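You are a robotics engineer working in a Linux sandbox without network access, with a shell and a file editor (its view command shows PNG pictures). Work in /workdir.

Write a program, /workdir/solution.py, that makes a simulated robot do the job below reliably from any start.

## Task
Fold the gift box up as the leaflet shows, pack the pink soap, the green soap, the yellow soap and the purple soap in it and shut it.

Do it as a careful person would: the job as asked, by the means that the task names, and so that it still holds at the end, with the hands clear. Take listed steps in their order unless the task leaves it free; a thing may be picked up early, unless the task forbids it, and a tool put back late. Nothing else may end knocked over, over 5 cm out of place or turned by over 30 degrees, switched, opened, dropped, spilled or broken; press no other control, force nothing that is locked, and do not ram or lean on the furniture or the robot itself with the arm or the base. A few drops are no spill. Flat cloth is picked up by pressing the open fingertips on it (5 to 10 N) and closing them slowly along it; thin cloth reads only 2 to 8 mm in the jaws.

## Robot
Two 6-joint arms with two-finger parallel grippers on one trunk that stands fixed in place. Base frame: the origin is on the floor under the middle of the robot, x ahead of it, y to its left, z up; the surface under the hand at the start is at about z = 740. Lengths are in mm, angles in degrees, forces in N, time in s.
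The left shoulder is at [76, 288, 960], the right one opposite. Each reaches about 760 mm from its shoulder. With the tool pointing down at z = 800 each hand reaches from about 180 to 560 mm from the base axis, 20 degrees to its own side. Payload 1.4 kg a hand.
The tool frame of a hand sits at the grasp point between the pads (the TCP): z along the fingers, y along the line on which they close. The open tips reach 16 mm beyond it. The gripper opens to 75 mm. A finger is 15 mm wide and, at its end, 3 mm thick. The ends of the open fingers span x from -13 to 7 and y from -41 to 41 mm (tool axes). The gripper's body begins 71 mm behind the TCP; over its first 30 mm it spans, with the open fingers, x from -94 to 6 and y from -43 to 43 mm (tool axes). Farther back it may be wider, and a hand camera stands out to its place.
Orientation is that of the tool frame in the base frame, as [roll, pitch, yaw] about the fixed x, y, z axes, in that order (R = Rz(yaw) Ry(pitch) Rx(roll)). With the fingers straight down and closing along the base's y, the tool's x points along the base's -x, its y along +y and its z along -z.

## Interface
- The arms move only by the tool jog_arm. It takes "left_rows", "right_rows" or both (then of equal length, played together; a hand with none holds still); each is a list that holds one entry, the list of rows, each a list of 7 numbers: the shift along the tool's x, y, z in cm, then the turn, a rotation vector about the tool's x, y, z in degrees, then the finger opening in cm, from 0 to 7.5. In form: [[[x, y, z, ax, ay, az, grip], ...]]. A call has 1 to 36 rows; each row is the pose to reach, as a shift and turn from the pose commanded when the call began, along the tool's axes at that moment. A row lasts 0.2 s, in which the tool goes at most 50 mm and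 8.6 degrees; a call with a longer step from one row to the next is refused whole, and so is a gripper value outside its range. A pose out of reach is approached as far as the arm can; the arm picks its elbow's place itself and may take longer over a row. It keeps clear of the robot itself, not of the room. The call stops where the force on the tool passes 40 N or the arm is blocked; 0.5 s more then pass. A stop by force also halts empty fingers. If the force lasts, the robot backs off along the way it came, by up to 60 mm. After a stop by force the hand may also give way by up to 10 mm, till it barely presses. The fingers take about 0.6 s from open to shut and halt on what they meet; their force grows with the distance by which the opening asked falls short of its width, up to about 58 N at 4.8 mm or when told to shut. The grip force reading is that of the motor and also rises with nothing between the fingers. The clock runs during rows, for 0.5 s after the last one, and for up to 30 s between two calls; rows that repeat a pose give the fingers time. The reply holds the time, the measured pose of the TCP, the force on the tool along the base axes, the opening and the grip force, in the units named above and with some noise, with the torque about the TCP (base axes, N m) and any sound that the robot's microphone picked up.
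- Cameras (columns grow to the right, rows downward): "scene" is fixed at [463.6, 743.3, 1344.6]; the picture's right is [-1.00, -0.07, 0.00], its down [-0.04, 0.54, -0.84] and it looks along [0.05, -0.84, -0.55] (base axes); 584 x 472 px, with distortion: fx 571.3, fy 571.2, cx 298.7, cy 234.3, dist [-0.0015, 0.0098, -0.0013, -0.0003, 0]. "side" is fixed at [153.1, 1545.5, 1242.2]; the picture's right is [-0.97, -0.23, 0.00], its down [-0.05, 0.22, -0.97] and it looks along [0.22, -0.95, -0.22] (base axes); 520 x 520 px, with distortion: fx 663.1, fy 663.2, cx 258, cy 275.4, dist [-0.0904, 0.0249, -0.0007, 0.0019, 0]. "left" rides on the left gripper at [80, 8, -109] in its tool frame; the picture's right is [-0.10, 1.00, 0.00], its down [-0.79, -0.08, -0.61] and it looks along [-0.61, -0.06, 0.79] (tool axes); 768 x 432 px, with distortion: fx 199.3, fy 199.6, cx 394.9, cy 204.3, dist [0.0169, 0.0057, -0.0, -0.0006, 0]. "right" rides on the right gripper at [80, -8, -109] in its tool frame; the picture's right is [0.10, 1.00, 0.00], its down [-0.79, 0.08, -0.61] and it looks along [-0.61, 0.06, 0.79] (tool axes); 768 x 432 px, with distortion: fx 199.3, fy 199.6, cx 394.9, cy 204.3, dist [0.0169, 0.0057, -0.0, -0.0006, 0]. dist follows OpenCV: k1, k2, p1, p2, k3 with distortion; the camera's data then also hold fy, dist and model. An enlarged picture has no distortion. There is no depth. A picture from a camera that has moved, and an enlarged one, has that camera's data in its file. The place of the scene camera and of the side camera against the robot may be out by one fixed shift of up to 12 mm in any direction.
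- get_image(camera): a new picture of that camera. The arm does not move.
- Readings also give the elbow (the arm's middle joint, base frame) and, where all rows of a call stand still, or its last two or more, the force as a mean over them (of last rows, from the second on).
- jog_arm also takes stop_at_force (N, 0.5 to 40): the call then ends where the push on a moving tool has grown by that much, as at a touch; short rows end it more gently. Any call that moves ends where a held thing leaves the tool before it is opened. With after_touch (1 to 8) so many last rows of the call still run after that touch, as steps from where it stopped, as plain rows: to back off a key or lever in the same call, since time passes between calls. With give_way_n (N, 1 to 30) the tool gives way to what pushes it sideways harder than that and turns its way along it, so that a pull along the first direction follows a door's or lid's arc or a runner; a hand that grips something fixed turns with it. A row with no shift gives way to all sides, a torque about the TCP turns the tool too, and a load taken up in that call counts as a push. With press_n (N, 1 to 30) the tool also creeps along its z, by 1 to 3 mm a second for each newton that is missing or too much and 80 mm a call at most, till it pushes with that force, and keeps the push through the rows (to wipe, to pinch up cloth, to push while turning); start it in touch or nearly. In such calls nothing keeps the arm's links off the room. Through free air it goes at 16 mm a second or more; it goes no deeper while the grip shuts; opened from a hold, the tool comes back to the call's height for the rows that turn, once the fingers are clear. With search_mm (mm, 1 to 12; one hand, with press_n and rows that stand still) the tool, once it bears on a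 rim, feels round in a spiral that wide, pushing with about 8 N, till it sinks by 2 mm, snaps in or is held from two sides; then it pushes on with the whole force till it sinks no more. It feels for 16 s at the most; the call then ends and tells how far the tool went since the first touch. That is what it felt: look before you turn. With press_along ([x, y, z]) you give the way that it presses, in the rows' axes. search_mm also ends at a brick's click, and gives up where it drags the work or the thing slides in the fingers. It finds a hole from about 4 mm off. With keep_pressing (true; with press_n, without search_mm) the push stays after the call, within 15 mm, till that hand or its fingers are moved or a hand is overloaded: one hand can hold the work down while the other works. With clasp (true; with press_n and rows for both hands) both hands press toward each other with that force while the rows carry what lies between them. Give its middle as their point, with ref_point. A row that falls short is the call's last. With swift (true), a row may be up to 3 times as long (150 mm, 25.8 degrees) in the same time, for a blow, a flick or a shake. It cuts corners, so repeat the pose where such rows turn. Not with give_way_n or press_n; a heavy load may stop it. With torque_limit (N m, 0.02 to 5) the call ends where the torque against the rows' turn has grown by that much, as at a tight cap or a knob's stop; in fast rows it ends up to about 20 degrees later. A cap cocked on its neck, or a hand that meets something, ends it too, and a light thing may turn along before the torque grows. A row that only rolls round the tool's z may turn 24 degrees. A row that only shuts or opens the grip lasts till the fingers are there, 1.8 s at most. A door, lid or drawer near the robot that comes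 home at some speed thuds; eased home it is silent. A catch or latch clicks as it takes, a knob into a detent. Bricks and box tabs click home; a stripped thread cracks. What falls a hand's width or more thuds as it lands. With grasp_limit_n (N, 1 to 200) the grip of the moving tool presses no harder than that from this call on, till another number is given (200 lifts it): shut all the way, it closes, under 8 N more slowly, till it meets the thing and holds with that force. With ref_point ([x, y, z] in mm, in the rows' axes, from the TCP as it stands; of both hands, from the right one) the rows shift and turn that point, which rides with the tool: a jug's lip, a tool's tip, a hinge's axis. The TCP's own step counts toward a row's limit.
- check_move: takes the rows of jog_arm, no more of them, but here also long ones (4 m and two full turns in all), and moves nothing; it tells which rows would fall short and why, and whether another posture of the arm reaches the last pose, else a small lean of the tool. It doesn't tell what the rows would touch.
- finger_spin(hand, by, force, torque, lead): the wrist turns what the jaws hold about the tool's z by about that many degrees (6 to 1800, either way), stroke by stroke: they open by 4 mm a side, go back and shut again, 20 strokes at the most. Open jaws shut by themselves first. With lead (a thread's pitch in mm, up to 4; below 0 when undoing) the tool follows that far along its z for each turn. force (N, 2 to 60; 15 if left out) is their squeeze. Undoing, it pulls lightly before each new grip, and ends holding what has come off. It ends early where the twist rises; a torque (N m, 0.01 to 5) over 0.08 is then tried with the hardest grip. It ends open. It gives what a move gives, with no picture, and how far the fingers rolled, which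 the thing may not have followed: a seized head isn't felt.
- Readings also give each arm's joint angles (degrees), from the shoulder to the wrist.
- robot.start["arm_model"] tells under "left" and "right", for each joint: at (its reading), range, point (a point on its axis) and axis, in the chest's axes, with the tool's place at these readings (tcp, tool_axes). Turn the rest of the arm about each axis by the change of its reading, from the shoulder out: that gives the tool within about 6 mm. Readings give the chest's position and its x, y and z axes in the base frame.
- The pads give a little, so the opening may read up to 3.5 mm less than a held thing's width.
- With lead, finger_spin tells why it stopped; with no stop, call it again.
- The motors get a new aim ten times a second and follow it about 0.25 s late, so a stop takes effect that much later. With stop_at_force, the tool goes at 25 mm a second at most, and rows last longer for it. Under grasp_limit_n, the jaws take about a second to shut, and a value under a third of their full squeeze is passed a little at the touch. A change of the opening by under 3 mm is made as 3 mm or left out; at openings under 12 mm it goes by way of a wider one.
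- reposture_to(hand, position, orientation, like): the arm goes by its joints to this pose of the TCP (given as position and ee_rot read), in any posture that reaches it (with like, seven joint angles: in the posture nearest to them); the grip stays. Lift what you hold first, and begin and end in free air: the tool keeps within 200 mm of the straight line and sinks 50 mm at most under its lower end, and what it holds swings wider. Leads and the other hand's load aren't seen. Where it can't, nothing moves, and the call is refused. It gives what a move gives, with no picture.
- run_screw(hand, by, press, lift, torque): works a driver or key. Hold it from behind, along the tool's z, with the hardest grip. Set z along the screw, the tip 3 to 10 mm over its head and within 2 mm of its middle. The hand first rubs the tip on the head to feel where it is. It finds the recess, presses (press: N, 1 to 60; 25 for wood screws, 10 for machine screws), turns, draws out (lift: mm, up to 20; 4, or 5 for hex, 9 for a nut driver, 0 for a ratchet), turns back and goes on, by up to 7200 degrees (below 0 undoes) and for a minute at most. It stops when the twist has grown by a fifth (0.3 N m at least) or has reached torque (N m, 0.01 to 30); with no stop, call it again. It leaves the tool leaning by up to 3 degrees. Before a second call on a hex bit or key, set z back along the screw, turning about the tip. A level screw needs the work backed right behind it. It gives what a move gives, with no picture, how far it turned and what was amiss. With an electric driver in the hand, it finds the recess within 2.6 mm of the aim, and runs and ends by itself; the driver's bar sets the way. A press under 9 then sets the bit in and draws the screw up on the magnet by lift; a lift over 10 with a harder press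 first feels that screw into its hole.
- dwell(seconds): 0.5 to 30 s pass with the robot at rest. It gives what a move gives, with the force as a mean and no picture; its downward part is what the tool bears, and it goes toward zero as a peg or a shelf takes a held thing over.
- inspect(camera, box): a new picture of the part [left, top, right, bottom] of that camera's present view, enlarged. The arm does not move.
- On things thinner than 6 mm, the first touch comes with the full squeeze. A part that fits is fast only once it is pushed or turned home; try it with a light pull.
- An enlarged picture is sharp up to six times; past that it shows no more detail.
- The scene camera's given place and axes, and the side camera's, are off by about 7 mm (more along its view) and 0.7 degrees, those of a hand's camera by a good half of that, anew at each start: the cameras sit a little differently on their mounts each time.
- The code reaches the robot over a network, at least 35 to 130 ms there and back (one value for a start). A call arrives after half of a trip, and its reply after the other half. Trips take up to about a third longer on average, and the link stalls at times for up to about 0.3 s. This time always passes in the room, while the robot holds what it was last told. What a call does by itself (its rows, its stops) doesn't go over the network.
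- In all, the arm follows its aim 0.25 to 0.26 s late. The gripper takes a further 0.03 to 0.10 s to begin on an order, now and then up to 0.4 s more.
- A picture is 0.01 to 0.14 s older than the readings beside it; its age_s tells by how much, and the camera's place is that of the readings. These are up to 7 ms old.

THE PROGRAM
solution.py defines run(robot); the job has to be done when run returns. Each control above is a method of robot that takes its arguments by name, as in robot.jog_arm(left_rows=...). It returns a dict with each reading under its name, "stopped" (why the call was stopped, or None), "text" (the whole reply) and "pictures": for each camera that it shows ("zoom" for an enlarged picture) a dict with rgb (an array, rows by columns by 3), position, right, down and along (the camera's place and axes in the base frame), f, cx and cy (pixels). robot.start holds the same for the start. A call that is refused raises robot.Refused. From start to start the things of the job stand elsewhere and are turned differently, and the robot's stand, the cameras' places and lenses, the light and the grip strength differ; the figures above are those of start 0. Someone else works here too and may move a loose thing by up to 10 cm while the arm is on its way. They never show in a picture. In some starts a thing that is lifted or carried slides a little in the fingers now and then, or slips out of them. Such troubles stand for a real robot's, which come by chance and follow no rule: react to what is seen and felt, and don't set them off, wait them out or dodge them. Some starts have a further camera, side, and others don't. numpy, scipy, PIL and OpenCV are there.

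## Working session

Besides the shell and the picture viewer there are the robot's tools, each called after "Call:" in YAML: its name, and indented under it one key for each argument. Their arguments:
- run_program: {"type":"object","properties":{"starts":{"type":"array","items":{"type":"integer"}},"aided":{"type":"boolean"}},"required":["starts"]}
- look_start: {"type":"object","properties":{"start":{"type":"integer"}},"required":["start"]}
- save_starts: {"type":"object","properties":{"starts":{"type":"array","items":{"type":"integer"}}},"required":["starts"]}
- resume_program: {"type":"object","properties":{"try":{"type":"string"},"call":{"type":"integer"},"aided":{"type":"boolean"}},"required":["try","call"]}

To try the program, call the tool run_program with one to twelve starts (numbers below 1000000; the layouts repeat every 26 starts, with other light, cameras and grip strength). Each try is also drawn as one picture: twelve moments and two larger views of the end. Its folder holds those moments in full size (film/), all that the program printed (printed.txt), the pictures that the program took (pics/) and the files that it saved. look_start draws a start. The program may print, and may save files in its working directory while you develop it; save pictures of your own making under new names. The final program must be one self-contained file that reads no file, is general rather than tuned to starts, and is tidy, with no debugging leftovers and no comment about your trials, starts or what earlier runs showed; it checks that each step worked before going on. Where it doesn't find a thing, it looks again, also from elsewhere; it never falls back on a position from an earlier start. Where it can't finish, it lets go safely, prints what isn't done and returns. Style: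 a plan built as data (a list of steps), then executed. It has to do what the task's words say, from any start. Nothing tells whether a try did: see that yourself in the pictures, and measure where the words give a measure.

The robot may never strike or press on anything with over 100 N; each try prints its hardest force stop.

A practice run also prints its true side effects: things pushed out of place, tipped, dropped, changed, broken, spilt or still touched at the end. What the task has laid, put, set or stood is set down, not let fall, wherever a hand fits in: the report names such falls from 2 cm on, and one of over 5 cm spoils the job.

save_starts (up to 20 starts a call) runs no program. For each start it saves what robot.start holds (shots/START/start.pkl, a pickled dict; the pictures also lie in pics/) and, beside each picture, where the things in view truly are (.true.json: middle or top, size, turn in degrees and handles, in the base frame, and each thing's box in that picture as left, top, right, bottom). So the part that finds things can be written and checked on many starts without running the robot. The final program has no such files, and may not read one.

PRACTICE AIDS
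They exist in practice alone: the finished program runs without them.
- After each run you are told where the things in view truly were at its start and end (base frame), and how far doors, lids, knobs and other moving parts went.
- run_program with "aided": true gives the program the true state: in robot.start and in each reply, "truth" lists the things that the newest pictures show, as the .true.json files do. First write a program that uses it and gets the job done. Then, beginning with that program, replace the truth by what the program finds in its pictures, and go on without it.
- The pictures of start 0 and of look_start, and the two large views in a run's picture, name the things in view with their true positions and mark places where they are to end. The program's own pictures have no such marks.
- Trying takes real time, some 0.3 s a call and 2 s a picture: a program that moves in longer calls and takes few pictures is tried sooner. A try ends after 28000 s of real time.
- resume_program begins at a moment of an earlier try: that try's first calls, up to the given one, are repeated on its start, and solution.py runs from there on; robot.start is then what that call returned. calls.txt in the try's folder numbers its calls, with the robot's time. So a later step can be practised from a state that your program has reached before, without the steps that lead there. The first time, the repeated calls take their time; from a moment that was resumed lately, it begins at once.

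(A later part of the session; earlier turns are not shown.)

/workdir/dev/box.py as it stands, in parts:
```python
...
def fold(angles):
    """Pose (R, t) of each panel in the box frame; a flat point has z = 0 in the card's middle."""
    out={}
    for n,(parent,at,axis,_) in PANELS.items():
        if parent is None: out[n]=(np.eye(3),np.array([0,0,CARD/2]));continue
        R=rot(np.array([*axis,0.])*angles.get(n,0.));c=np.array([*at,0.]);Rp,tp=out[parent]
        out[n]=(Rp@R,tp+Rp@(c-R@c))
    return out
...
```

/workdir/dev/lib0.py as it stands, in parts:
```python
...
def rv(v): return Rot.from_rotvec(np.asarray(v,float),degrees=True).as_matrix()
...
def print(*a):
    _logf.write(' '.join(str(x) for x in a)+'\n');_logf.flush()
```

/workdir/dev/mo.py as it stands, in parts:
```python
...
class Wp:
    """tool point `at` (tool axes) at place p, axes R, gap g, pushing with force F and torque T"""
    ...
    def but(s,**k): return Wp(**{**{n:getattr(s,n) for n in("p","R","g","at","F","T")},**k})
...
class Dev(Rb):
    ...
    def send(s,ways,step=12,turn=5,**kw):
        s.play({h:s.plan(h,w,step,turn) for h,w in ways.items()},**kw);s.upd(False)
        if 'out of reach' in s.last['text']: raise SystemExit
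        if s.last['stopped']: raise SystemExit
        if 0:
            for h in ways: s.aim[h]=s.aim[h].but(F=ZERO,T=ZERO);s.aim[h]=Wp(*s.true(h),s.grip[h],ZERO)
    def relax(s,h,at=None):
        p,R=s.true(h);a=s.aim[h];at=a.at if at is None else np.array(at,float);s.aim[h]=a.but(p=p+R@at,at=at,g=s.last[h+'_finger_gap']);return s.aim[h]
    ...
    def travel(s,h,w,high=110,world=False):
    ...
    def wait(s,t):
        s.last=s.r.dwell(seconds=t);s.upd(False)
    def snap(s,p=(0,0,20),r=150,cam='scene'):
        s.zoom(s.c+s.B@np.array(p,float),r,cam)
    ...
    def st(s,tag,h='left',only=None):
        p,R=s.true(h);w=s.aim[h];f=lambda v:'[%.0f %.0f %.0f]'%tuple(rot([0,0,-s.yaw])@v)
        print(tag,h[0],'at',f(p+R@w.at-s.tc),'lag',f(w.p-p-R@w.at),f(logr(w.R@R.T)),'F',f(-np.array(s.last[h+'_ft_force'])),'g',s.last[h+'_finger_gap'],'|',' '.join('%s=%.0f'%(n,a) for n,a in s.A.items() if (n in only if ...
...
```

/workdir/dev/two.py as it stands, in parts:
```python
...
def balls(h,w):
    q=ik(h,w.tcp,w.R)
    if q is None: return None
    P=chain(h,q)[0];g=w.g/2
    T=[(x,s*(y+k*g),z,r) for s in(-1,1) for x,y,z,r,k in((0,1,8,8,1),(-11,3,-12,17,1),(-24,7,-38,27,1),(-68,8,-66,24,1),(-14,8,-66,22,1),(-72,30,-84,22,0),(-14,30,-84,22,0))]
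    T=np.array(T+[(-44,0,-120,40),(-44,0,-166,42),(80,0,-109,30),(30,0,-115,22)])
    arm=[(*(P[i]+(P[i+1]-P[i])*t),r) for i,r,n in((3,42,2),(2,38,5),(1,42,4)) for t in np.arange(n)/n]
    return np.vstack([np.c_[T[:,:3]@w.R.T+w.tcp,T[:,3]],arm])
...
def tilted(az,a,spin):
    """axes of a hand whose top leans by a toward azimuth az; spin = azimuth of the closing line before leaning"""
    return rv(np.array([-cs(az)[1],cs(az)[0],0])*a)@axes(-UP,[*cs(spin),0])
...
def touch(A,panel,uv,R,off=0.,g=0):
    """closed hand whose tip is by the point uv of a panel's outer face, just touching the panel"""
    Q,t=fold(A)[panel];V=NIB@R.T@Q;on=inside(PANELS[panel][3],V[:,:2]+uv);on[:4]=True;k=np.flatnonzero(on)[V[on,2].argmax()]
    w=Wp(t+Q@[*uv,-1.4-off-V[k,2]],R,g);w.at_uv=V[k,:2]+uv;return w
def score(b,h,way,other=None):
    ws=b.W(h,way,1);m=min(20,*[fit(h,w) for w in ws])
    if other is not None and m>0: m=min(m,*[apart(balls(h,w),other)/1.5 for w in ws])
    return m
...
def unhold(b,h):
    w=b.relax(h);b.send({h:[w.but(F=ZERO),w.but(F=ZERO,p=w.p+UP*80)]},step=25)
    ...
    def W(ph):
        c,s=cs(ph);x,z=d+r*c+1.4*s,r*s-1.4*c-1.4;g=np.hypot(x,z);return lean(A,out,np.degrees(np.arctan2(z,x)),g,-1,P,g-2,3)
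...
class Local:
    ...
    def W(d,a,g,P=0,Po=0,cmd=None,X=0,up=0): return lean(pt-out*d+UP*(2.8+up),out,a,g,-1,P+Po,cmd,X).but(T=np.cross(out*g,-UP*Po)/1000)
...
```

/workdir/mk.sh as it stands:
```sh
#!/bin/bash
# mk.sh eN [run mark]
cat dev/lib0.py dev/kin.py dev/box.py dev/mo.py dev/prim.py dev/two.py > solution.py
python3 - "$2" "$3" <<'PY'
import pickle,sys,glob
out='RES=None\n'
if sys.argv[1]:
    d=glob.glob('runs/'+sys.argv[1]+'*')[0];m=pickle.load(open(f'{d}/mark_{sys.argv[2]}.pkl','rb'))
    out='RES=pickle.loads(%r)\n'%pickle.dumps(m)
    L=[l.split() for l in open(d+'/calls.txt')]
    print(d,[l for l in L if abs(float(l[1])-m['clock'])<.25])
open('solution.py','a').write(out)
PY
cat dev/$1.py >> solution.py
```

```bash
cd /workdir; cat dev/prim.py dev/two.py
```

```text
def lean(pt,out,a,g,side=0,P=0,cmd=None,X=0):
    """hand closing along `out`, top leaning inward by a; pt is the inner (side=-1), outer (+1) or middle fingertip"""
    c,s=cs(a);out=np.asarray(out,float);return Wp(pt,axes(out*s-UP*c,out*c+UP*s),g if cmd is None else cmd,(0,side*g/2,16),-UP*P-out*X)
def pinch(b,h,panel,pt,out,L,P=22,end=24,fine=0,a0=None,only=None,over=139,k=1.,full=21):
    out=np.array(out,float);pt=np.array(pt,float);a0=b.A[panel] if a0 is None else a0;e=max(L*cs(a0)[0],0)+1.4*cs(a0)[1];z=L*cs(a0)[1];g=75;only=only or [panel]
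    a1=-4 if z<5 else 0;A=pt+out*(e+4-g)+UP*2.8
    b.pick(h,[lean(A,out,a,g,-1) for a in(a1,end)]);b.travel(h,lean(A+UP*(z+15),out,a1,g,-1));c,B=b.c,b.B
    def run(way,**k): b.send({h:[w.moved(c,B,b.flip[h]) for w in way]},**k)
    def note(t):
        if fine: b.st(t,h,only)
        if fine>1: b.snap(pt+out*e,45)
    run([lean(A+UP*6,out,a1,g,-1),lean(A,out,a1,g,-1),lean(A,out,a1,g,-1,P)],step=10)
    if a0<45:
        run([lean(A,out,a1,71,-1,P,60,5*k)]*3,grasp_limit_n=13*k);note(' squeeze');g=min(75,b.last[h+'_finger_gap']+1)
    else: g=71
    d=g-e;th0=np.degrees(np.arctan2(z,g))
    def gap(a):
        th=np.radians(th0+max(0,a-max(a1,-2)));D=d*np.cos(th)+np.sqrt(max(0,L*L-(d*np.sin(th))**2));return np.sqrt(D*D-z*z)
    g1=(d+.5)/(cs(end)[0]-cs(end)[1]*cs(over)[0]/cs(over)[1])
    if a0<45:
        for a,S in((9,12),(17,10),(end,9)):
            run([lean(A,out,a,gap(a),-1,P,gap(a)-13,7*k)],grasp_limit_n=S*k,turn=4);note(' lean %.0f %.0f'%(a,gap(a)))
    else:
        run([lean(A,out,6,d+8,-1,P,d+4,5*k)],grasp_limit_n=14*k,step=8);note(' upright')
    a=end
    if a0>full: run([lean(A,out,a,g1,-1,P,max(1,g1-8),7*k)],grasp_limit_n=14*k,step=6)
    b.wait(3);b.st('leaned',h,only)
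    f=b.flip[h];w=b.relax(h,(0,-f*b.last[h+'_finger_gap']/2,16));A=B.T@(w.p-c)
    run([lean(A,out,a,75,-1,P*.6)],grasp_limit_n=200,step=4);b.relax(h)
    A=B.T@(b.aim[h].p-c);A[2]=2.8;run([lean(A,out,a,75,-1),lean(A+UP*65,out,a/2,75,-1)],step=25);b.look();b.st('off',h,only)
def park(b,h):
    s=-SIDE[h];b.travel(h,Wp([330,s*430,950],axes(-UP,[0,1,0]),75),world=True)
def side_grip(b,sg,y,t,g,a=88,**k):
    n='side+' if sg>0 else 'side-';return held(b,n,(sg*112,y),(-sg*cs(t)[0],cs(t)[1]),g,**k,**{n:a})
def take_side(b,h,sg,y=0,goal=None,tilts=range(-30,31,10)):
    def sc(f,t):
        ws=[side_grip(b,sg,y,t,0,back=k) for k in(0,45)];ww=b.W(h,ws,f)+([w.moved(np.r_[goal[:2],740],rot([0,0,goal[2]]),f) for w in ws] if goal else [])
        return min(30,*[fit(h,w) for w in ww])-.3*abs(t)
    m,b.flip[h],t=max((sc(f,t),f,t) for f in(1,-1) for t in tilts);print('  take',m,t)
    a=b.A['side+' if sg>0 else 'side-'];b.travel(h,side_grip(b,sg,y,t,35,a,back=45));b.run(h,[side_grip(b,sg,y,t,35,a)]);b.run(h,[side_grip(b,sg,y,t,0,a)]*4+[side_grip(b,sg,y,t,0)],grasp_limit_n=45);b.hold=(sg,y,t);b.st('took',h)
def let_go(b,h):
    w=b.relax(h);b.send({h:[w.but(F=ZERO,g=0)]});w=b.relax(h);b.send({h:[w.but(g=30)]},grasp_limit_n=200);b.send({h:[w.but(g=30,p=w.p-w.R[:,2]*50)]},step=25)
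def move_box(b,h,sg,goal,y=0):
    take_side(b,h,sg,y,goal);w=side_grip(b,*b.hold,0)
    b.send({h:[w.moved(np.r_[goal[:2],740],rot([0,0,goal[2]]),b.flip[h])]});let_go(b,h);b.st('moved',h)
def held(b,panel,uv,dz,g,back=0,shift=0,F=ZERO,**ang):
    R,t=fold({**b.A,**ang})[panel];z=R@unit([*dz,0]);return Wp(t+R@[*uv,shift]-z*back,axes(z,R[:,2]),g,TIP,F)
def best(b,h,gen,opts):
    sc=[(min(fit(h,w) for w in b.W(h,gen(o),f))-abs(o)*.3,f,o) for o in opts for f in(1,-1)];m,b.flip[h],o=max(sc);print('   best',max(sc));return o
def ear(b,h,n,P=6):
    sg=1 if n[-1]=='+' else -1;fb=-1 if n[0]=='f' else 1;sd='side'+n[-1];a0=b.A[n]
    def H(t,a,g,**k):
        w=held(b,n,(sg*110,fb*86),(-sg*cs(t)[0],fb*cs(t)[1]),g,**k,**{n:a,sd:84});return w.but(T=np.cross([sg*86.5,-fb*45,0]-w.p,w.F)/1000)
    opts=[]
    for f in(1,-1):
      for t in range(-30,31,10):
        for a1 in(a0,a0+12,a0+24):
            if fit(h,b.W(h,[H(t,a1,0,back=40)],f)[0])<6: continue
            a=a1
            while a<152 and fit(h,b.W(h,[H(t,a+4,0)],f)[0])>6: a+=4
            opts.append((min(a,152)-.2*abs(t)-.1*(a1-a0),f,t,a1,min(a,152)))
    _,b.flip[h],t,a1,end=max(opts);print('  ear',max(opts));sh=-(a1-a0)*.5
    b.travel(h,H(t,a1,45,back=40,shift=sh));b.run(h,[H(t,a1,45,shift=sh)]);b.run(h,[H(t,a1,0)]*4,grasp_limit_n=55);b.run(h,[H(t,a1,0,F=-UP*P),H(t,a1+20,0,F=-UP*P)]);b.st('grip',h,[n,sd]);y0=b.yaw
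    b.run(h,[H(t,a,0,F=-UP*P) for a in np.linspace(a1+20,end,16)],turn=7);b.wait(3);b.st('turned',h,[n,sd]);a=max(a1,.66*(end-15))
    b.run(h,[H(t,x,0,F=-UP*P) for x in np.linspace(end,a,6)]+[H(t,a,0)],turn=7)
    b.run(h,[H(t,a,30)],grasp_limit_n=200);b.run(h,[H(t,a,30,back=45)],step=25);b.look();b.st('off',h,[n,sd])
    if abs(b.yaw-y0)>15: raise SystemExit
OTHER={'left':'right','right':'left'}
def balls(h,w):
    q=ik(h,w.tcp,w.R)
    if q is None: return None
    P=chain(h,q)[0];g=w.g/2
    T=[(x,s*(y+k*g),z,r) for s in(-1,1) for x,y,z,r,k in((0,1,8,8,1),(-11,3,-12,17,1),(-24,7,-38,27,1),(-68,8,-66,24,1),(-14,8,-66,22,1),(-72,30,-84,22,0),(-14,30,-84,22,0))]
    T=np.array(T+[(-44,0,-120,40),(-44,0,-166,42),(80,0,-109,30),(30,0,-115,22)])
    arm=[(*(P[i]+(P[i+1]-P[i])*t),r) for i,r,n in((3,42,2),(2,38,5),(1,42,4)) for t in np.arange(n)/n]
    return np.vstack([np.c_[T[:,:3]@w.R.T+w.tcp,T[:,3]],arm])
def apart(A,B):
    if A is None or B is None: return -99.
    return (np.linalg.norm(A[:,None,:3]-B[None,:,:3],axis=2)-A[:,None,3]-B[None,:,3]).min()
def tilted(az,a,spin):
    """axes of a hand whose top leans by a toward azimuth az; spin = azimuth of the closing line before leaning"""
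    return rv(np.array([-cs(az)[1],cs(az)[0],0])*a)@axes(-UP,[*cs(spin),0])
NIB=np.array([(x,s*(2.5+.18*d),-d) for d in range(0,48,3) for s in(-1,1) for x in(-6-.85*d,6)])
def touch(A,panel,uv,R,off=0.,g=0):
    """closed hand whose tip is by the point uv of a panel's outer face, just touching the panel"""
    Q,t=fold(A)[panel];V=NIB@R.T@Q;on=inside(PANELS[panel][3],V[:,:2]+uv);on[:4]=True;k=np.flatnonzero(on)[V[on,2].argmax()]
    w=Wp(t+Q@[*uv,-1.4-off-V[k,2]],R,g);w.at_uv=V[k,:2]+uv;return w
def score(b,h,way,other=None):
    ws=b.W(h,way,1);m=min(20,*[fit(h,w) for w in ws])
    if other is not None and m>0: m=min(m,*[apart(balls(h,w),other)/1.5 for w in ws])
    return m
def hold(b,h,pt,az,leans=(15,25,35),P=17,spins=range(0,360,30)):
    o=max((score(b,h,[Wp(pt,tilted(az+d,a,s),0)])-.2*abs(a-25)-.05*abs(d),d,a,s) for d in(-40,-20,0,20,40) if len(leans)>1 or d==0 for a in leans for s in spins);print('  hold',o)
    w=Wp([*pt[:2],2.8],tilted(az+o[1],o[2],o[3]),0);w.p[2]+=-(NIB[:4]@w.R.T)[:,2].min();b.flip[h]=1
    b.travel(h,w.but(p=w.p+UP*70));b.run(h,[w.but(p=w.p+UP*8),w,w.but(F=-UP*P)],step=15);b.st('hold',h,[])
def unhold(b,h):
    w=b.relax(h);b.send({h:[w.but(F=ZERO),w.but(F=ZERO,p=w.p+UP*80)]},step=25)
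def ear2(b,h,n,end=152):
    sg=1 if n[-1]=='+' else -1;fb=-1 if n[0]=='f' else 1;sd='side'+n[-1];a0=b.A[n];oth=balls(OTHER[h],b.aim[OTHER[h]]);far=112 if fb<0 else 108
    def way(R,k):
        T=lambda a,s=None,**kw:touch({**b.A,n:a,sd:s or np.interp(a,[0,10,90,150],[b.A[sd],84,82,76])},n,(sg*np.interp(a,[30,120],[104,114]),fb*np.interp(a,[0,70],[far,100])),R,**kw)
        return [T(a0,off=10)]+[T(a) for a in np.linspace(a0,end,k)],T
    def value(R):
        ws,T=way(R,4);lev=lambda u:(abs(u[0])-86.5)/(abs(u[1])-58)
        return score(b,h,ws,oth)-25*max(lev(T(5,87).at_uv),lev(T(25,87).at_uv))-8*lev(T(end).at_uv)
    o=max((value(tilted(az,a,s))-.1*a,az,a,s) for a in(12,24) for az in range(0,360,45) for s in range(0,360,45))
    ws,T=way(tilted(*o[1:]),14);b.flip[h]=1;print('  ear',o,T(5,87).at_uv,T(25,87).at_uv,T(end).at_uv)
    b.travel(h,ws[0].but(p=ws[0].p+UP*50));b.run(h,ws[:3],step=5);b.st('begun',h,[n,sd]);b.run(h,ws[3:]);b.wait(3);b.st('swept',h,[n,sd])
    back=[T(a) for a in np.linspace(end,80,8)];b.run(h,back+[back[-1].but(p=back[-1].p+UP*45)]);b.r.get_image(camera='scene');b.wait(.5);b.st('off',h,[n,sd])
def nudge(b,h,sg):
    n='side+' if sg>0 else 'side-';oth=balls(OTHER[h],b.aim[OTHER[h]])
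    def way(R): return [touch({n:b.A[n]},n,(sg*120,10),R,off=10),touch({n:93},n,(sg*120,10),R).but(F=[-sg*3,0,0]),touch({n:70},n,(sg*120,10),R,off=6)]
    o=max((score(b,h,way(tilted(az,a,s)),oth)-.1*a,az,a,s) for a in(0,12,24) for az in range(0,360,45) for s in range(0,360,45));ws=way(tilted(*o[1:]));b.flip[h]=1
    b.travel(h,ws[0].but(p=ws[0].p+UP*45));b.run(h,ws[:2],step=6);b.st('pushed',h,[n]);b.run(h,[ws[2],ws[2].but(p=ws[2].p+UP*45)],step=8);b.st('off',h,[n])
def roll(b,h,sg,x,yg=20):
    o=OTHER[h];only=['front','top','inner','side+','side-','fear+','fear-']
    def ang(f,a): t=min(max(a/2,a-11),90);return dict(front=f,top=t,inner=a-t)
    def Rr(l,t,f): return tilted(-90,l,90+f*90)@rv([0,t,0])
    def ways(t,f):
        def T(fr,a,l,F): return touch(ang(fr,a),'inner',(x,-146),Rr(l,t,f)).but(F=F*fold(ang(fr,a))['inner'][0][:,2])
        w=T(12,12,40,0);low=[w.but(p=[x,-183,10]),w.but(p=[x,-153,9]),w.but(p=[x,-149,14],F=[0,1,1])]
        up=[T(*v) for v in((20,20,40,2.5),(30,21,38,2.5),(40,22,35,2.5),(50,22,32,2.5),(60,22,30,2.5),(70,22,30,2.5),(80,22,30,3),(91,24,30,5.5))]
        sgn=np.sign(w.R[1,1]);over=[]
        for a,l,more in((40,30,15),(65,28,15),(90,25,18),(105,20,6),(120,15,0),(135,10,-3),(150,5,-3),(165,2,-4),(180,0,-4)):
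            Q,p=fold(ang(90,a))['inner'];P=p+Q@[x,-146,-1.4];g=(P[1]+63)/cs(l)[0];F=7*Q[:,2]
            if a<80: g=45
            if a>100: F=np.array([0,0,-7.])
            over.append(Wp(P,Rr(l,t,f),g+more,(0,sgn*(g+max(0,more))/2,16),F))
        return low,up,over
    take_side(b,o,sg,yg,tilts=(-30,));G=side_grip(b,*b.hold,0);oth=balls(o,b.aim[o])
    m=max((score(b,h,sum(ways(t,f),[]),oth)-.2*abs(t),t,f) for t in range(-30,31,10) for f in(0,2));print('roll',m)
    low,up,over=ways(*m[1:]);b.flip[h]=1
    def note(t,snap=1):
        if snap: b.snap((0,-50,35),110);b.r.get_image(camera=h)
        b.wait(.5);b.st(t,h,only)
    b.run(o,[G.but(p=G.p+UP*38)]);b.travel(h,low[0].but(p=low[0].p+UP*40));b.run(h,low[:2]);note('under',0)
    b.send({o:b.W(o,[G,G.but(F=-UP*20)]),h:b.W(h,low[2:])},step=8);note('down',0)
    b.run(h,up,step=8);note('up');b.mark('up')
    b.run(h,over[:1],step=8);note('open',0);b.run(h,over[1:3],step=8,grasp_limit_n=25);note('90')
    b.run(h,over[3:5],step=4);note('120',0);b.run(h,over[5:7],step=4);note('150');b.run(h,over[7:],step=4);note('180')
    w=over[-1];b.run(h,[w.but(g=0)]*3,grasp_limit_n=45);note('shut',0)
    w=b.relax(h,TIP);b.send({h:[w.but(g=30,F=ZERO)]},grasp_limit_n=200);note('opened',0);b.send({h:[w.but(g=30,F=ZERO,p=w.p-w.R[:,2]*45)]},step=25);let_go(b,o);note('off')
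def crease(b,h,panel,pt,out,L,over=165,P=22,r=28):
    out=np.array(out,float);pt=np.array(pt,float);a0=b.A[panel];e=max(L*cs(a0)[0],0)+1.4;d=min(68-e,L+16);A=pt-out*d+UP*2.8
    def W(ph):
        c,s=cs(ph);x,z=d+r*c+1.4*s,r*s-1.4*c-1.4;g=np.hypot(x,z);return lean(A,out,np.degrees(np.arctan2(z,x)),g,-1,P,g-2,3)
    arc=[W(ph) for ph in np.linspace(115,over,5)]
    b.pick(h,[lean(A,out,0,75,-1)]+arc);b.travel(h,lean(A+UP*(L+15),out,0,75,-1))
    b.run(h,[lean(A+UP*6,out,0,75,-1),lean(A,out,0,75,-1),lean(A,out,0,75,-1,P)],step=10)
    b.run(h,[lean(A,out,8,d+8,-1,P,d+6,3)]+arc,grasp_limit_n=16,step=6);b.wait(3);b.st('creased',h,[panel])
    f=b.flip[h];w=b.relax(h,(0,-f*b.last[h+'_finger_gap']/2,16));A=b.B.T@(w.p-b.c);A[2]=2.8
    b.run(h,[lean(A,out,20,75,-1,P*.6)],grasp_limit_n=200,step=4);b.run(h,[lean(A,out,20,75,-1),lean(A+UP*65,out,10,75,-1)],step=25);b.look();b.st('off',h,[panel])
class Local:
    """rows in a frame of their own, which can be tied to where the hand has got to"""
    def __init__(s,b,h): s.b,s.h,s.c,s.B,s.f=b,h,b.c,b.B,b.flip[h]
    def run(s,way,**k): s.b.send({s.h:[w.moved(s.c,s.B,s.f) for w in way]},**k)
    def tie(s,w,turn=True):
        v=w.moved(ZERO,np.eye(3),s.f);p,R=s.b.true(s.h);B=R@v.R.T if turn else s.B;c=p+R@v.at-B@v.p
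        d=(s.B.T@(c+B@w.p-s.c-s.B@w.p),s.B.T@logr(B@s.B.T));s.c,s.B=c,B;a=s.b.aim[s.h];s.b.aim[s.h]=a.but(p=p+R@v.at,at=v.at,R=B@v.R if turn else a.R);return d
def pinch3(b,h,panel,pt,out,L,P=26,S=16,X=6,end=22,over=160):
    out=np.array(out,float);pt=np.array(pt,float);only=[panel];a0=b.A[panel];e=max(L*cs(a0)[0],0)+1.4*cs(a0)[1];z0=L*cs(a0)[1];a1=-2.1
    def W(d,a,g,P=0,Po=0,cmd=None,X=0,up=0): return lean(pt-out*d+UP*(2.8+up),out,a,g,-1,P+Po,cmd,X).but(T=np.cross(out*g,-UP*Po)/1000)
    def arc(ph,r=28):
        c,s=cs(ph);x,z=d+r*c+1.4*s,r*s-1.4*c-1.4;g=np.hypot(x,z);return W(d,np.degrees(np.arctan2(z,x)),g,P*.8,0,g-2,X/2)
    d=min(75-e-6,L+16);b.pick2(h,[W(d,a,75,P,0,None,X) for a in(a1,end)]);b.travel(h,W(d,a1,75,up=z0+15));m=Local(b,h)
    m.run([W(d,a1,75,up=6),W(d,a1,75),W(d,a1,75,9,9)],step=10);m.tie(W(d,a1,75))
    if a0<40:
        m.run([W(d,a1,75,P,3)]+[W(d,a1,72,P,3,60,X)]*3,grasp_limit_n=S+2);g=min(75,b.last[h+'_finger_gap']+1.5);d=g-e;m.tie(W(d,a1,g),False);b.st(' squeezed',h,only)
        def gap(a): c,s=cs(a);return d*c+np.sqrt(max(0,L*L-(z0+d*s+1.4)**2))
        m.run([W(d,a,gap(a),P,0,gap(a)-15,X) for a in np.linspace(0,end,12)],grasp_limit_n=S)
        if a0>14: g=(d+4)/cs(end)[0];m.run([W(d,end,g,P,0,g-2,X)],step=4)
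    else:
        m.run([W(d,8,d+8,P*.8,0,d+6,X/2)]+[arc(ph) for ph in np.linspace(115,over,5)],grasp_limit_n=16,step=6);end=20
    b.wait(3);b.st(' held',h,only);g=b.last[h+'_finger_gap'];m.tie(W(d,end,g),False)
    m.run([W(d,end,75,P*.6)],grasp_limit_n=200,step=4);m.tie(W(d,end,75),False);m.run([W(d,end,75),W(d,end/2,75,up=65)],step=25);b.look();b.st('off',h,only)

def pick2(s,h,way):
    def lag(w): q=ik(h,w.tcp,w.R);return np.linalg.norm(chain(h,q+s.load(h,w)*(1/STIFF+GIVE))[2]-w.tcp)
    sc={f:min(min(fit(h,w),15) for w in s.W(h,way,f)) for f in(1,-1)};lg={f:max(lag(w) for w in s.W(h,way,f)) if sc[f]>0 else 999 for f in sc};s.flip[h]=max(sc,key=lambda f:sc[f]-max(lg[f],90)/3);print('   flips',sc,lg)
Dev.pick2=pick2
def wall_grip(t,g,back=0,F=ZERO): z=np.array([cs(t)[1],0,-cs(t)[0]]);return Wp(np.array([0,-58.3,20])-z*back,axes(z,[0,1,0]),g,TIP,F)
def back_up(b,h,o):
    only=['back','lid','flap','bear+','bear-']
    _,b.flip[o],t=max((min(20,*[fit(o,w) for w in b.W(o,[wall_grip(t,0,k) for k in(0,50)],f)])-.2*abs(t),f,t) for f in(1,-1) for t in range(-30,31,10));print('wall',_,b.flip[o],t)
    b.travel(o,wall_grip(t,35,50));b.run(o,[wall_grip(t,35)]);b.run(o,[wall_grip(t,0)]*4,grasp_limit_n=45);G=wall_grip(t,0);oth=balls(o,b.aim[o]);b.st('took',o,only)
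    def ways(t,f):
        Rr=lambda l:tilted(90,l,90+f*90)@rv([0,t,0])
        def T(bk,ld,s,l,F): A=dict(back=bk,lid=ld);return touch(A,'lid',(0,109.6+s),Rr(l)).but(F=F*fold(A)['lid'][0][:,2])
        w=T(10,5,95,40,0);low=[w.but(p=[0,250,10]),w.but(p=[0,206,10]),w.but(p=[0,203,16],F=[0,-1,1])]
        return low,[T(*v) for v in((14,9,92,40,1.5),(24,12,88,40,1.5),(36,14,80,40,2),(50,15,62,40,2),(64,15,42,40,2.5),(76,15,32,40,3),(86,16,28,40,3.5))]
    m=max((score(b,h,sum(ways(t,f),[]),oth)-.2*abs(t),t,f) for t in range(-30,31,10) for f in(0,2));print('back',m);low,up=ways(*m[1:]);b.flip[h]=1
    Q=rv([14,0,0]);c=np.array([0,-63,0.]);b.run(o,[G.moved(c-Q@c+UP*3,Q)]);b.st('tipped',o,only);b.snap((0,100,40),170)
    b.travel(h,low[0].but(p=low[0].p+UP*70));b.run(h,low[:2]);b.send({o:b.W(o,[G,G.but(F=-UP*10)]),h:b.W(h,low[2:])},step=8);b.st('down',h,only)
    b.run(h,up[:3],step=8);b.st('half',h,only);b.snap((0,100,40),170);b.run(h,up[3:],step=8);b.wait(3);b.st('up',h,only);b.snap((0,60,60),170)
    b.run(h,[up[-2].but(F=ZERO),up[-3].but(F=ZERO),up[-3].but(F=ZERO,p=up[-3].p+[0,90,0])],step=10);let_go(b,o);b.look();b.st('off',h,only);b.snap((0,60,60),170)
def carry(b,o,goal):
    c,B=np.r_[goal[:2],740],rot([0,0,goal[2]])
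    _,b.flip[o],t=max((min(20,*[fit(o,w) for w in b.W(o,[wall_grip(t,0,k) for k in(0,50)],f)+[wall_grip(t,0,k).moved(c,B,f) for k in(0,50)]])-.2*abs(t),f,t) for f in(1,-1) for t in range(-30,31,10));print('carry',_,b.flip[o],t)
    b.travel(o,wall_grip(t,35,50));b.run(o,[wall_grip(t,35)]);b.run(o,[wall_grip(t,0)]*4,grasp_limit_n=45)
    b.send({o:[wall_grip(t,0).moved(c,B,b.flip[o])]});let_go(b,o);b.look();b.st('moved',o)

def shut(b,h,o):
    only=['back','lid','flap','wing+','wing-']
    m=max((score(b,o,[Wp([0,-58.5,52],tilted(-90,40,90+f*90)@rv([0,t,0]),0)])-.2*abs(t),t,f) for t in range(-30,31,10) for f in(0,2));print('holder',m);b.flip[o]=1
    H=Wp([0,-59.5,52],tilted(-90,40,90+m[2]*90)@rv([0,m[1],0]),0);b.travel(o,H.but(p=H.p+UP*25));b.run(o,[H,H.but(F=[0,2,-12])]);b.st('hold',o,only);oth=balls(o,b.aim[o])
    def ways(t,f):
        Rr=lambda l:tilted(90,l,90+f*90)@rv([0,t,0])
        def T(bk,ld,s,l,F,off=0): A=dict(back=bk,lid=ld);return touch(A,'lid',(0,109.6+s),Rr(l),off).but(F=F*fold(A)['lid'][0][:,2])
        return [T(45,8,75,45,0,15)]+[T(*v) for v in((55,15,75,45,1),(70,26,75,40,1.5),(84,40,75,35,2),(89,54,75,30,2.5),(90,64,75,25,3),(90,72,75,20,3),(90,80,78,20,3),(90,90,80,20,4))]
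    m=max((score(b,h,ways(t,f),oth)-.2*abs(t),t,f) for t in range(-30,31,10) for f in(0,2));print('shut',m);ws=ways(*m[1:]);b.flip[h]=1
    def note(t): b.snap((0,0,55),120);b.r.get_image(camera='scene');b.wait(.5);b.st(t,h,only)
    b.send({h:b.W(h,[ws[0].but(p=ws[0].p+[0,50,0]),ws[0]])});b.run(h,ws[1:5],step=8);note('54');b.mark('half')
    for w in ws[5:]: b.run(h,[w],step=4);note('on')
    unhold(b,o);w=ws[-1];b.run(h,[w.but(p=w.p+[0,-22,0]),w.but(p=w.p+[0,-22,0],F=-UP*15)]);b.wait(3);note('pressed');unhold(b,h);b.wait(5);note('off')
def shut2(b,h,o):
    only=['back','lid','flap','wing+','wing-']
    def note(t): b.snap((0,0,55),120);b.r.get_image(camera=o);b.wait(.5);b.st(t,h,only);b.st(t,o,[])
    Ro=lambda l,t,f:tilted(-90,l,90+f*90)@rv([0,t,0])
    def P(el,fl,r,F,R,off=0): A=dict(back=90,lid=90-el,flap=fl);return touch(A,'flap',(0,222.6+r),R,off).but(F=F*fold(A)['flap'][0][:,2])
    def push(R): return [P(32,57,25,0,R,12),P(32,62,25,1,R),P(30,80,25,3.5,R),P(27,95,25,6,R),P(23,104,25,7,R),P(16,103,25,7,R)]
    m=max((score(b,o,[Wp([0,-58.5,52],Ro(40,t,f),0)]+push(Ro(45,t,f)))-.2*abs(t),t,f) for t in range(-30,31,10) for f in(0,2));print('holder',m);b.flip[o]=1
    H=Wp([0,-59.5,52],Ro(40,*m[1:]),0);ps=push(Ro(45,*m[1:]));b.travel(o,H.but(p=H.p+UP*25));b.run(o,[H,H.but(F=[0,2,-12])]);oth=balls(o,b.aim[o])
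    def ways(t,f):
        Rr=lambda l:tilted(90,l,90+f*90)@rv([0,t,0]);sg=np.sign(Rr(0)[1,1])
        def T(bk,ld,s,l,F,off=0): Q,p=fold(dict(back=bk,lid=ld))['lid'];return Wp(p+Q@[0,109.6+s,-1.4-off],Rr(l),70,(0,-sg*36,16),F*Q[:,2])
        def S(el,Fy=0,Fz=0):
            l=np.interp(el,[0,16,24,32],[15,30,37,43]);p=np.array([0,65,34.]);w=Wp(p,Rr(l),70,(0,sg*35,16),[0,-Fy,-Fz]);return w.but(T=np.cross(w.R@[0,-sg*70,0],[0,0,-Fz])/1000)
        return [T(45,8,58,55,0,15)]+[T(*v) for v in((55,14,58,52,1),(70,24,58,48,2),(84,36,58,45,3),(89,48,58,43,3))]+[S(32,1,3.5)],S
    m=max((score(b,h,ways(t,f)[0],oth)-.2*abs(t),t,f) for t in range(-30,31,10) for f in(0,2));print('shut',m);ws,S=ways(*m[1:]);b.flip[h]=1
    b.send({h:b.W(h,[ws[0].but(p=ws[0].p+[0,30,0]),ws[0]])});b.run(h,ws[1:],step=8);note('32');b.mark('half')
    b.run(o,[H,H.but(p=H.p+[0,-35,4]),ps[0].but(p=ps[0].p+[0,-40,0]),ps[0]]);note('free')
    for w,el in zip(ps[1:],(32,31,29,25,18)):
        b.send({o:b.W(o,[w]),h:b.W(h,[S(el,-w.F[1]*-1,1.5)])},step=5);note('push')
    w=ps[-1];b.send({o:b.W(o,[w.but(F=ZERO,p=w.p+[0,-4,3]),w.but(F=ZERO,p=w.p+[0,-50,40])]),h:b.W(h,[S(16,0,3),S(15,0,4)])},step=8);note('out')
    b.run(h,[S(7,0,6),S(0,0,9)],step=4);note('home');w=b.relax(h);b.send({h:[w.but(F=ZERO,T=ZERO),w.but(F=ZERO,T=ZERO,p=w.p+[0,10,20]),w.but(F=ZERO,T=ZERO,p=w.p+[0,120,90])]});b.wait(10);note('off')
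```

```bash
cd /workdir; cat dev/e9.py dev/e10.py; ls runs | tail -8; cat runs/056*/log.txt | tail -30; echo; cat runs/057*/log.txt | tail -40; ls runs/057*
```

```text
def run(robot):
    b=Dev(robot);h='left';park(b,h)
    for n,pt,out,k,goal in(('wing-',(-81.9,180,0),(-1,0,0),.9,88),('wing+',(81.9,180,0),(1,0,0),.9,88),('flap',(0,222.6,0),(0,1,0),1.1,45)):
        if n=='wing+': carry(b,'left',(440,110,48))
        if n=='flap': carry(b,'left',(420,140,0));b.mark('wings')
        for i in range(5):
            if b.A[n]>=goal: break
            pinch3(b,h,n,pt,out,40.3,26*k,13*k if n!='flap' else 16.5,5*k,over=162)
    b.look();b.mark('flap')
    back_up(b,h,'right');b.mark('back');shut2(b,h,'right')
def run(robot):
    b=Dev(robot);h='left';only=['front','top','inner'];b.flip[h]=1
    o=max((score(b,h,[Wp([0,-56,52],tilted(90,5,s),0)]),s) for s in(0,180));R=tilted(90,5,o[1])
    for x in(0,):
        b.travel(h,Wp([x,-56,90],R,0));b.run(h,[Wp([x,-56,53],R,0)]);b.st('on',h,only)
        for P in(5,10,15,22):
            b.run(h,[Wp([x,-56,51],R,0,F=-UP*P)]);b.st('P%d'%P,h,only)
        print(b.last['text'])
        b.run(h,[Wp([x,-56,53],R,0),Wp([x,-56,100],R,0)]);b.st('off',h,only)
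    b.look(h);b.snap((0,-55,20),90);b.wait(.5);b.mark('pressed')
050_start22
051_start22
052_start22
053_start22
054_start22
055_start22
056_start22
057_start22
   flips {1: 15, -1: np.float64(-59.22591464044538)} {1: np.float64(82.55127972677465), -1: 999}
 held l at [-2 166 3] lag [-0 -0 -0] [-1 0 0] F [-1 -2 -21] g 26.4 | flap=172 | 428 126 -4 
off l at [1 167 68] lag [-1 -0 1] [0 0 0] F [-2 1 1] g 75.0 | flap=103 | 428 126 -4 
wall 16.0 1 20
took r at [1 -61 19] lag [-0 -2 1] [-0 0 0] F [-1 -0 0] g 8.8 | back=-0 lid=-0 flap=103 bear+=84 bear-=82 | 428 130 -4 
back (18.0, -10, 0)
tipped r at [1 -62 20] lag [1 2 4] [1 -0 0] F [-0 -0 2] g 8.8 | back=-0 lid=-0 flap=103 bear+=84 bear-=82 | 426 123 -4 13
down l at [-3 200 16] lag [3 5 -0] [1 -1 -0] F [-2 -3 1] g 0.0 | back=-0 lid=10 flap=103 bear+=84 bear-=82 | 428 124 -4 
half l at [-0 159 86] lag [0 2 -1] [1 0 -0] F [-1 -3 1] g 0.0 | back=-0 lid=26 flap=103 bear+=84 bear-=82 | 428 124 -4 
up l at [-5 59 77] lag [5 6 1] [1 -1 1] F [-1 -2 0] g 0.0 | back=90 lid=18 flap=103 bear+=90 bear-=90 | 428 124 -4 
off l at [1 187 84] lag [-1 0 1] [0 -0 0] F [1 1 0] g 0.0 | back=90 lid=10 flap=103 bear+=90 bear-=90 | 428 124 -4 
== MARK back 729.2
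holder (20.0, 0, 0)
hold r at [-2 -58 53] lag [2 -2 -1] [-0 0 -0] F [-1 2 -13] g 0.0 | back=90 lid=10 flap=103 wing+=97 wing-=99 | 428 124 -4 
shut (18.0, -10, 0)
54 l at [-3 7 91] lag [3 -3 6] [-1 -0 0] F [1 -2 -1] g 0.0 | back=90 lid=56 flap=103 wing+=97 wing-=99 | 428 124 -4 
== MARK half 743.5
on l at [-2 -3 79] lag [2 -2 6] [-1 -1 -0] F [2 -2 -2] g 0.0 | back=90 lid=68 flap=103 wing+=97 wing-=99 | 428 124 -4 
on l at [-3 -6 71] lag [3 -2 4] [-1 -1 0] F [2 -2 -2] g 0.0 | back=90 lid=75 flap=103 wing+=97 wing-=99 | 428 124 -4 
on l at [-3 -10 59] lag [3 -5 7] [-1 -1 -0] F [0 -1 -3] g 0.0 | back=90 lid=85 flap=103 wing+=97 wing-=99 | 428 124 -4 
on l at [-4 -11 48] lag [4 -7 5] [-2 -1 -0] F [2 -1 -5] g 0.0 | back=90 lid=94 flap=103 wing+=97 wing-=99 | 428 124 -4 
pressed l at [-3 -13 48] lag [1 -8 5] [-2 -1 -0] F [1 -2 -14] g 0.0 | back=90 lid=94 flap=104 wing+=97 wing-=99 | 429 104 -4 
off l at [-4 1 127] lag [0 -0 1] [-0 0 -0] F [-0 -0 1] g 0.0 | back=76 lid=59 flap=103 wing+=97 wing-=99 | 429 90 -2 

 squeezed l at [-7 190 -2] lag [0 0 0] [0 -1 0] F [-0 -6 -33] g 74.4 | flap=0 | 421 141 0 
 held l at [-4 191 1] lag [-3 -1 -3] [-1 0 1] F [1 -5 -32] g 68.0 | flap=47 | 421 141 0 
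off l at [-1 193 67] lag [-1 1 1] [-0 0 0] F [0 0 2] g 75.0 | flap=23 | 421 141 0 
   flips {1: 15, -1: np.float64(-61.775122672913085)} {1: np.float64(85.97462470964425), -1: 999}
 squeezed l at [-7 188 -2] lag [0 0 0] [0 -1 0] F [-0 -5 -31] g 73.4 | flap=23 | 421 141 0 
 held l at [-4 188 2] lag [-2 -0 -3] [1 -0 0] F [0 -7 -32] g 41.2 | flap=101 | 421 141 0 
off l at [-0 190 68] lag [-1 0 0] [-0 0 -0] F [-1 -0 -0] g 75.0 | flap=57 | 420 142 0 
== MARK flap 648.0
wall 16.0 1 20
took r at [3 -60 21] lag [-3 -3 -1] [-0 0 -0] F [-1 -1 -1] g 8.8 | back=-0 lid=0 flap=57 bear+=85 bear-=82 | 420 146 0 
back (np.float64(18.069545890530136), 0, 0)
tipped r at [3 -62 21] lag [-0 1 2] [1 0 -0] F [2 1 -1] g 8.8 | back=-0 lid=0 flap=57 bear+=85 bear-=82 | 417 140 0 13
down l at [-2 198 18] lag [2 5 -2] [1 -1 -0] F [-2 -2 1] g 0.0 | back=-0 lid=10 flap=59 bear+=85 bear-=82 | 420 142 0 1
half l at [-0 157 86] lag [0 2 -2] [1 -0 -0] F [-2 -4 -0] g 0.0 | back=-0 lid=26 flap=57 bear+=85 bear-=82 | 420 142 0 1
up l at [-2 56 79] lag [2 6 -2] [1 -0 0] F [-1 -2 -1] g 0.0 | back=90 lid=19 flap=57 bear+=90 bear-=90 | 420 142 0 
off l at [-2 183 86] lag [0 -0 -0] [0 -0 0] F [1 1 -0] g 0.0 | back=45 lid=10 flap=57 bear+=90 bear-=90 | 422 143 0 
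== MARK back 685.9
holder (20.0, 0, 0)
shut (18.0, -10, 0)
32 l at [-4 72 30] lag [4 -7 4] [-1 -1 -0] F [0 -3 -5] g 70.0 | back=90 lid=60 flap=57 wing+=92 wing-=94 | 422 143 0 
32 r at [-1 -56 54] lag [1 -4 -2] [-1 0 -0] F [0 2 -13] g 0.0 | front=90 top=87 inner=92 back=90 lid=60 flap=57 side+=89 side-=89 fear+=90 fear-=90 bear+=90 bear-=90 wing+=92 wing-=94 | 422 143 0 
== MARK half 699.8
free l at [-4 72 29] lag [4 -4 5] [-1 -1 0] F [0 -2 -3] g 70.0 | back=90 lid=61 flap=56 wing+=92 wing-=94 | 421 140 -1 
free r at [4 -60 113] lag [-2 -0 -1] [-0 0 0] F [1 1 -1] g 0.0 | front=89 top=87 inner=92 back=90 lid=61 flap=56 side+=89 side-=89 fear+=90 fear-=90 bear+=90 bear-=90 wing+=92 wing-=94 | 421 140 -1 
push l at [-3 72 30] lag [4 -1 4] [-0 -1 0] F [1 -1 0] g 70.0 | back=90 lid=60 flap=62 wing+=92 wing-=94 | 421 137 0 
push r at [3 -51 99] lag [-2 0 -1] [0 0 0] F [2 2 -0] g 0.0 | front=89 top=87 inner=92 back=90 lid=60 flap=62 side+=89 side-=89 fear+=90 fear-=90 bear+=90 bear-=90 wing+=92 wing-=94 | 421 137 0 
push l at [-4 67 30] lag [6 3 4] [0 -1 0] F [-1 -2 0] g 70.2 | back=89 lid=68 flap=77 wing+=92 wing-=94 | 420 138 0 
push r at [2 -51 84] lag [-0 3 4] [1 -0 0] F [0 4 -2] g 0.0 | front=89 top=87 inner=92 back=89 lid=68 flap=77 side+=89 side-=89 fear+=90 fear-=90 bear+=90 bear-=90 wing+=92 wing-=94 | 420 138 0 
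push l at [-5 69 30] lag [9 5 4] [1 -2 1] F [-0 -4 1] g 70.4 | back=84 lid=70 flap=109 wing+=92 wing-=94 | 419 134 1 
push r at [-1 -40 72] lag [3 -1 6] [0 -0 -0] F [1 4 -1] g 0.0 | front=89 top=87 inner=92 back=84 lid=70 flap=109 side+=89 side-=89 fear+=90 fear-=90 bear+=89 bear-=89 wing+=92 wing-=94 | 419 134 1 
push l at [-4 70 33] lag [9 13 1] [3 -2 1] F [-1 -4 0] g 70.0 | back=84 lid=69 flap=142 wing+=92 wing-=94 | 418 125 1 
push r at [-0 -23 70] lag [4 -8 -1] [-1 1 -1] F [-0 3 -1] g 0.0 | front=89 top=87 inner=92 back=84 lid=69 flap=142 side+=89 side-=89 fear+=90 fear-=90 bear+=89 bear-=89 wing+=92 wing-=94 | 418 125 1 
push l at [-1 71 40] lag [6 20 -6] [5 -1 1] F [-0 -3 0] g 70.0 | back=85 lid=66 flap=152 wing+=92 wing-=94 | 420 117 2 
push r at [-0 -13 66] lag [1 -13 -10] [-2 1 -1] F [-0 3 -1] g 0.0 | front=89 top=87 inner=92 back=85 lid=66 flap=152 side+=89 side-=89 fear+=90 fear-=90 bear+=89 bear-=89 wing+=92 wing-=94 | 420 117 2 
out l at [-1 82 34] lag [2 1 0] [0 -1 -0] F [-0 0 -3] g 70.2 | back=86 lid=76 flap=68 wing+=92 wing-=93 | 421 125 0 
out r at [0 -85 94] lag [1 1 2] [0 -0 0] F [-2 -1 -0] g 0.0 | front=89 top=87 inner=92 back=86 lid=76 flap=68 side+=89 side-=89 fear+=90 fear-=90 bear+=89 bear-=89 wing+=92 wing-=93 | 421 125 0 
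home l at [-1 81 36] lag [2 2 -2] [1 -1 0] F [-0 -2 -11] g 70.2 | back=90 lid=85 flap=33 wing+=92 wing-=93 | 421 125 0 
home r at [0 -85 94] lag [1 1 2] [0 -0 0] F [-1 -1 -0] g 0.0 | front=89 top=87 inner=92 back=90 lid=85 flap=33 side+=89 side-=89 fear+=90 fear-=90 bear+=90 bear-=90 wing+=92 wing-=93 | 421 125 0 
off l at [1 223 127] lag [1 -0 -0] [0 -0 -0] F [0 1 0] g 70.0 | back=90 lid=48 flap=61 wing+=92 wing-=93 | 421 104 1 
off r at [-1 -64 94] lag [1 2 2] [0 -0 0] F [-1 -0 1] g 0.0 | front=89 top=87 inner=92 back=90 lid=48 flap=61 side+=89 side-=89 fear+=90 fear-=90 bear+=90 bear-=90 wing+=92 wing-=93 | 421 104 1 
calls.txt
film
film.png
hist.pkl
log.txt
mark_back.pkl
mark_flap.pkl
mark_half.pkl
mark_wings.pkl
pics
printed.txt
solution.py
```

View /workdir/start0/pics/000_scene.png

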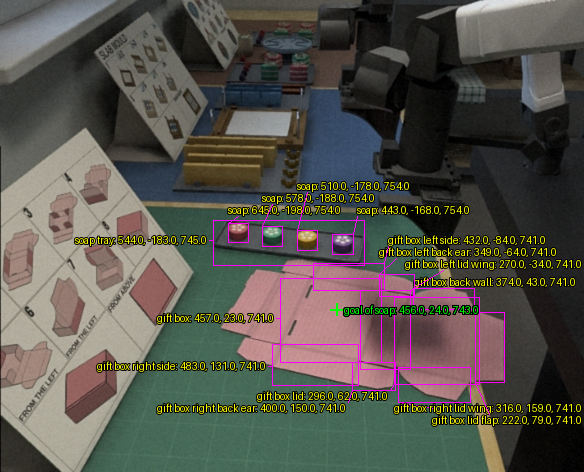

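```bash
cd /workdir
cat > dev/e11.py <<'E'
def shut3(b,h,o,g=4):
    only=['back','lid','flap','wing+','wing-']
    def note(t): b.snap((0,0,55),120);b.r.get_image(camera='scene');b.wait(.5);b.st(t,h,only);b.st(t,o,['x'])
    def H(l,t,f,F=ZERO,up=0):
        R=tilted(-90,l,90+f*90)@rv([0,t,0]);return Wp([0,-59,51+up],R,g,(0,-np.sign(R[1,1])*(g/2+2.5),16),F)
    m=max((score(b,o,[H(l,t,f) for l in(42,12)])-.4*abs(t),t,f) for t in range(-30,31,10) for f in(0,2));print('holder',m);b.flip[o]=1;tf=m[1:]
    b.travel(o,H(42,*tf,up=25));b.run(o,[H(42,*tf),H(42,*tf,F=[0,1,-16])]);oth=balls(o,b.W(o,[H(14,*tf)])[0])
    def ways(t,f):
        Rr=lambda l:tilted(90,l,90+f*90)@rv([0,t,0])
        def T(bk,ld,s,l,F,off=0): A=dict(back=bk,lid=ld);return touch(A,'lid',(0,109.6+s),Rr(l),off).but(F=F*fold(A)['lid'][0][:,2])
        return [T(45,8,60,50,0,15)]+[T(*v) for v in((55,15,60,50,1),(70,26,60,46,2),(82,40,60,42,2.5),(86,54,60,38,3),(86,64,60,36,3.3),(85,73,60,35,5),(84,82,60,35,5),(84,96,60,35,8))]
    m=max((min(score(b,h,ways(t,f)),score(b,h,ways(t,f)[5:8],oth))-.2*abs(t),t,f) for t in range(-30,31,10) for f in(0,2));print('shut',m);ws=ways(*m[1:]);b.flip[h]=1
    b.send({h:b.W(h,[ws[0].but(p=ws[0].p+[0,40,0]),ws[0]])});b.run(h,ws[1:6],step=8);note('30')
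    for l in(28,14): b.run(o,[H(l,*tf,F=[0,1,-18])],turn=3);note('l%d'%l)
    b.run(h,ws[6:7],step=3);note('22');b.run(h,ws[7:8],step=3);note('14')
    w=b.relax(o);b.send({o:[w.but(F=ZERO),w.but(F=ZERO,p=w.p+b.B@[0,-4,10]),w.but(F=ZERO,p=w.p+b.B@[0,-50,50])]},step=8);note('out')
    b.run(h,ws[8:],step=3);b.wait(3);note('home');unhold(b,h);b.wait(3);note('off');b.wait(20);note('late')
def run(robot):
    b=Dev(robot);shut3(b,'left','right')
E
./mk.sh e11 057 back; cat tmp/mock.py
```

```text
runs/057_start22 [['362', '685.9', 's', 'dwell'], ['363', '686.0', 's', 'inspect']]
# dry run of solution.py: mock.py x y yaw
import sys,os,numpy as np,pickle
os.makedirs('/tmp/mock',exist_ok=True);src=open('/workdir/solution.py').read();os.chdir('/tmp/mock')
G={};exec(src,G);x,y,yaw=map(float,sys.argv[1:4]);RES=G['RES'];Rot=G['Rot']
pics=pickle.load(open('/workdir/shots/22/start.pkl','rb'))['pictures']
class M:
    def __init__(s): s.P={h:(p.copy(),R.copy()) for h,(p,R) in RES['cmd'].items()};s.g=dict(RES['grip']);s.start=s.rep()
    def rep(s):
        d=dict(text='clock',stopped=None,clock=0,pictures={**pics,'zoom':pics['scene']},truth=[dict(name='gift box',centre=[x,y,741],yaw=yaw,tilt=0)])
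        for h,(p,R) in s.P.items(): d.update({h+'_position':p,h+'_ee_rot':Rot.from_matrix(R).as_euler('xyz',degrees=True),h+'_finger_gap':s.g[h],h+'_ft_force':[0,0,0],h+'_finger_force':0,h+'_wrist_torque':0})
        return d
    def jog_arm(s,**k):
        for h in s.P:
            if h+'_rows' in k:
                rows=np.array(k[h+'_rows'][0]);assert len(rows)<=36 and rows[:,6].min()>=0 and rows[:,6].max()<=7.5,rows[:,6]
                r=rows[-1];p,R=s.P[h];s.P[h]=(p+R@r[:3]*10,R@G['rv'](r[3:6]));s.g[h]=r[6]*10
        return s.rep()
    def __getattr__(s,n): return lambda **k:s.rep()
try: G['run'](M())
except SystemExit: print('EXIT')
print(''.join(l for l in open('log.txt') if ' lag ' not in l))
```

```bash
cd /workdir; python3 tmp/mock.py 422 143 0
```

```text
holder (16.0, -10, 0)
shut (20.0, 0, 0)
```

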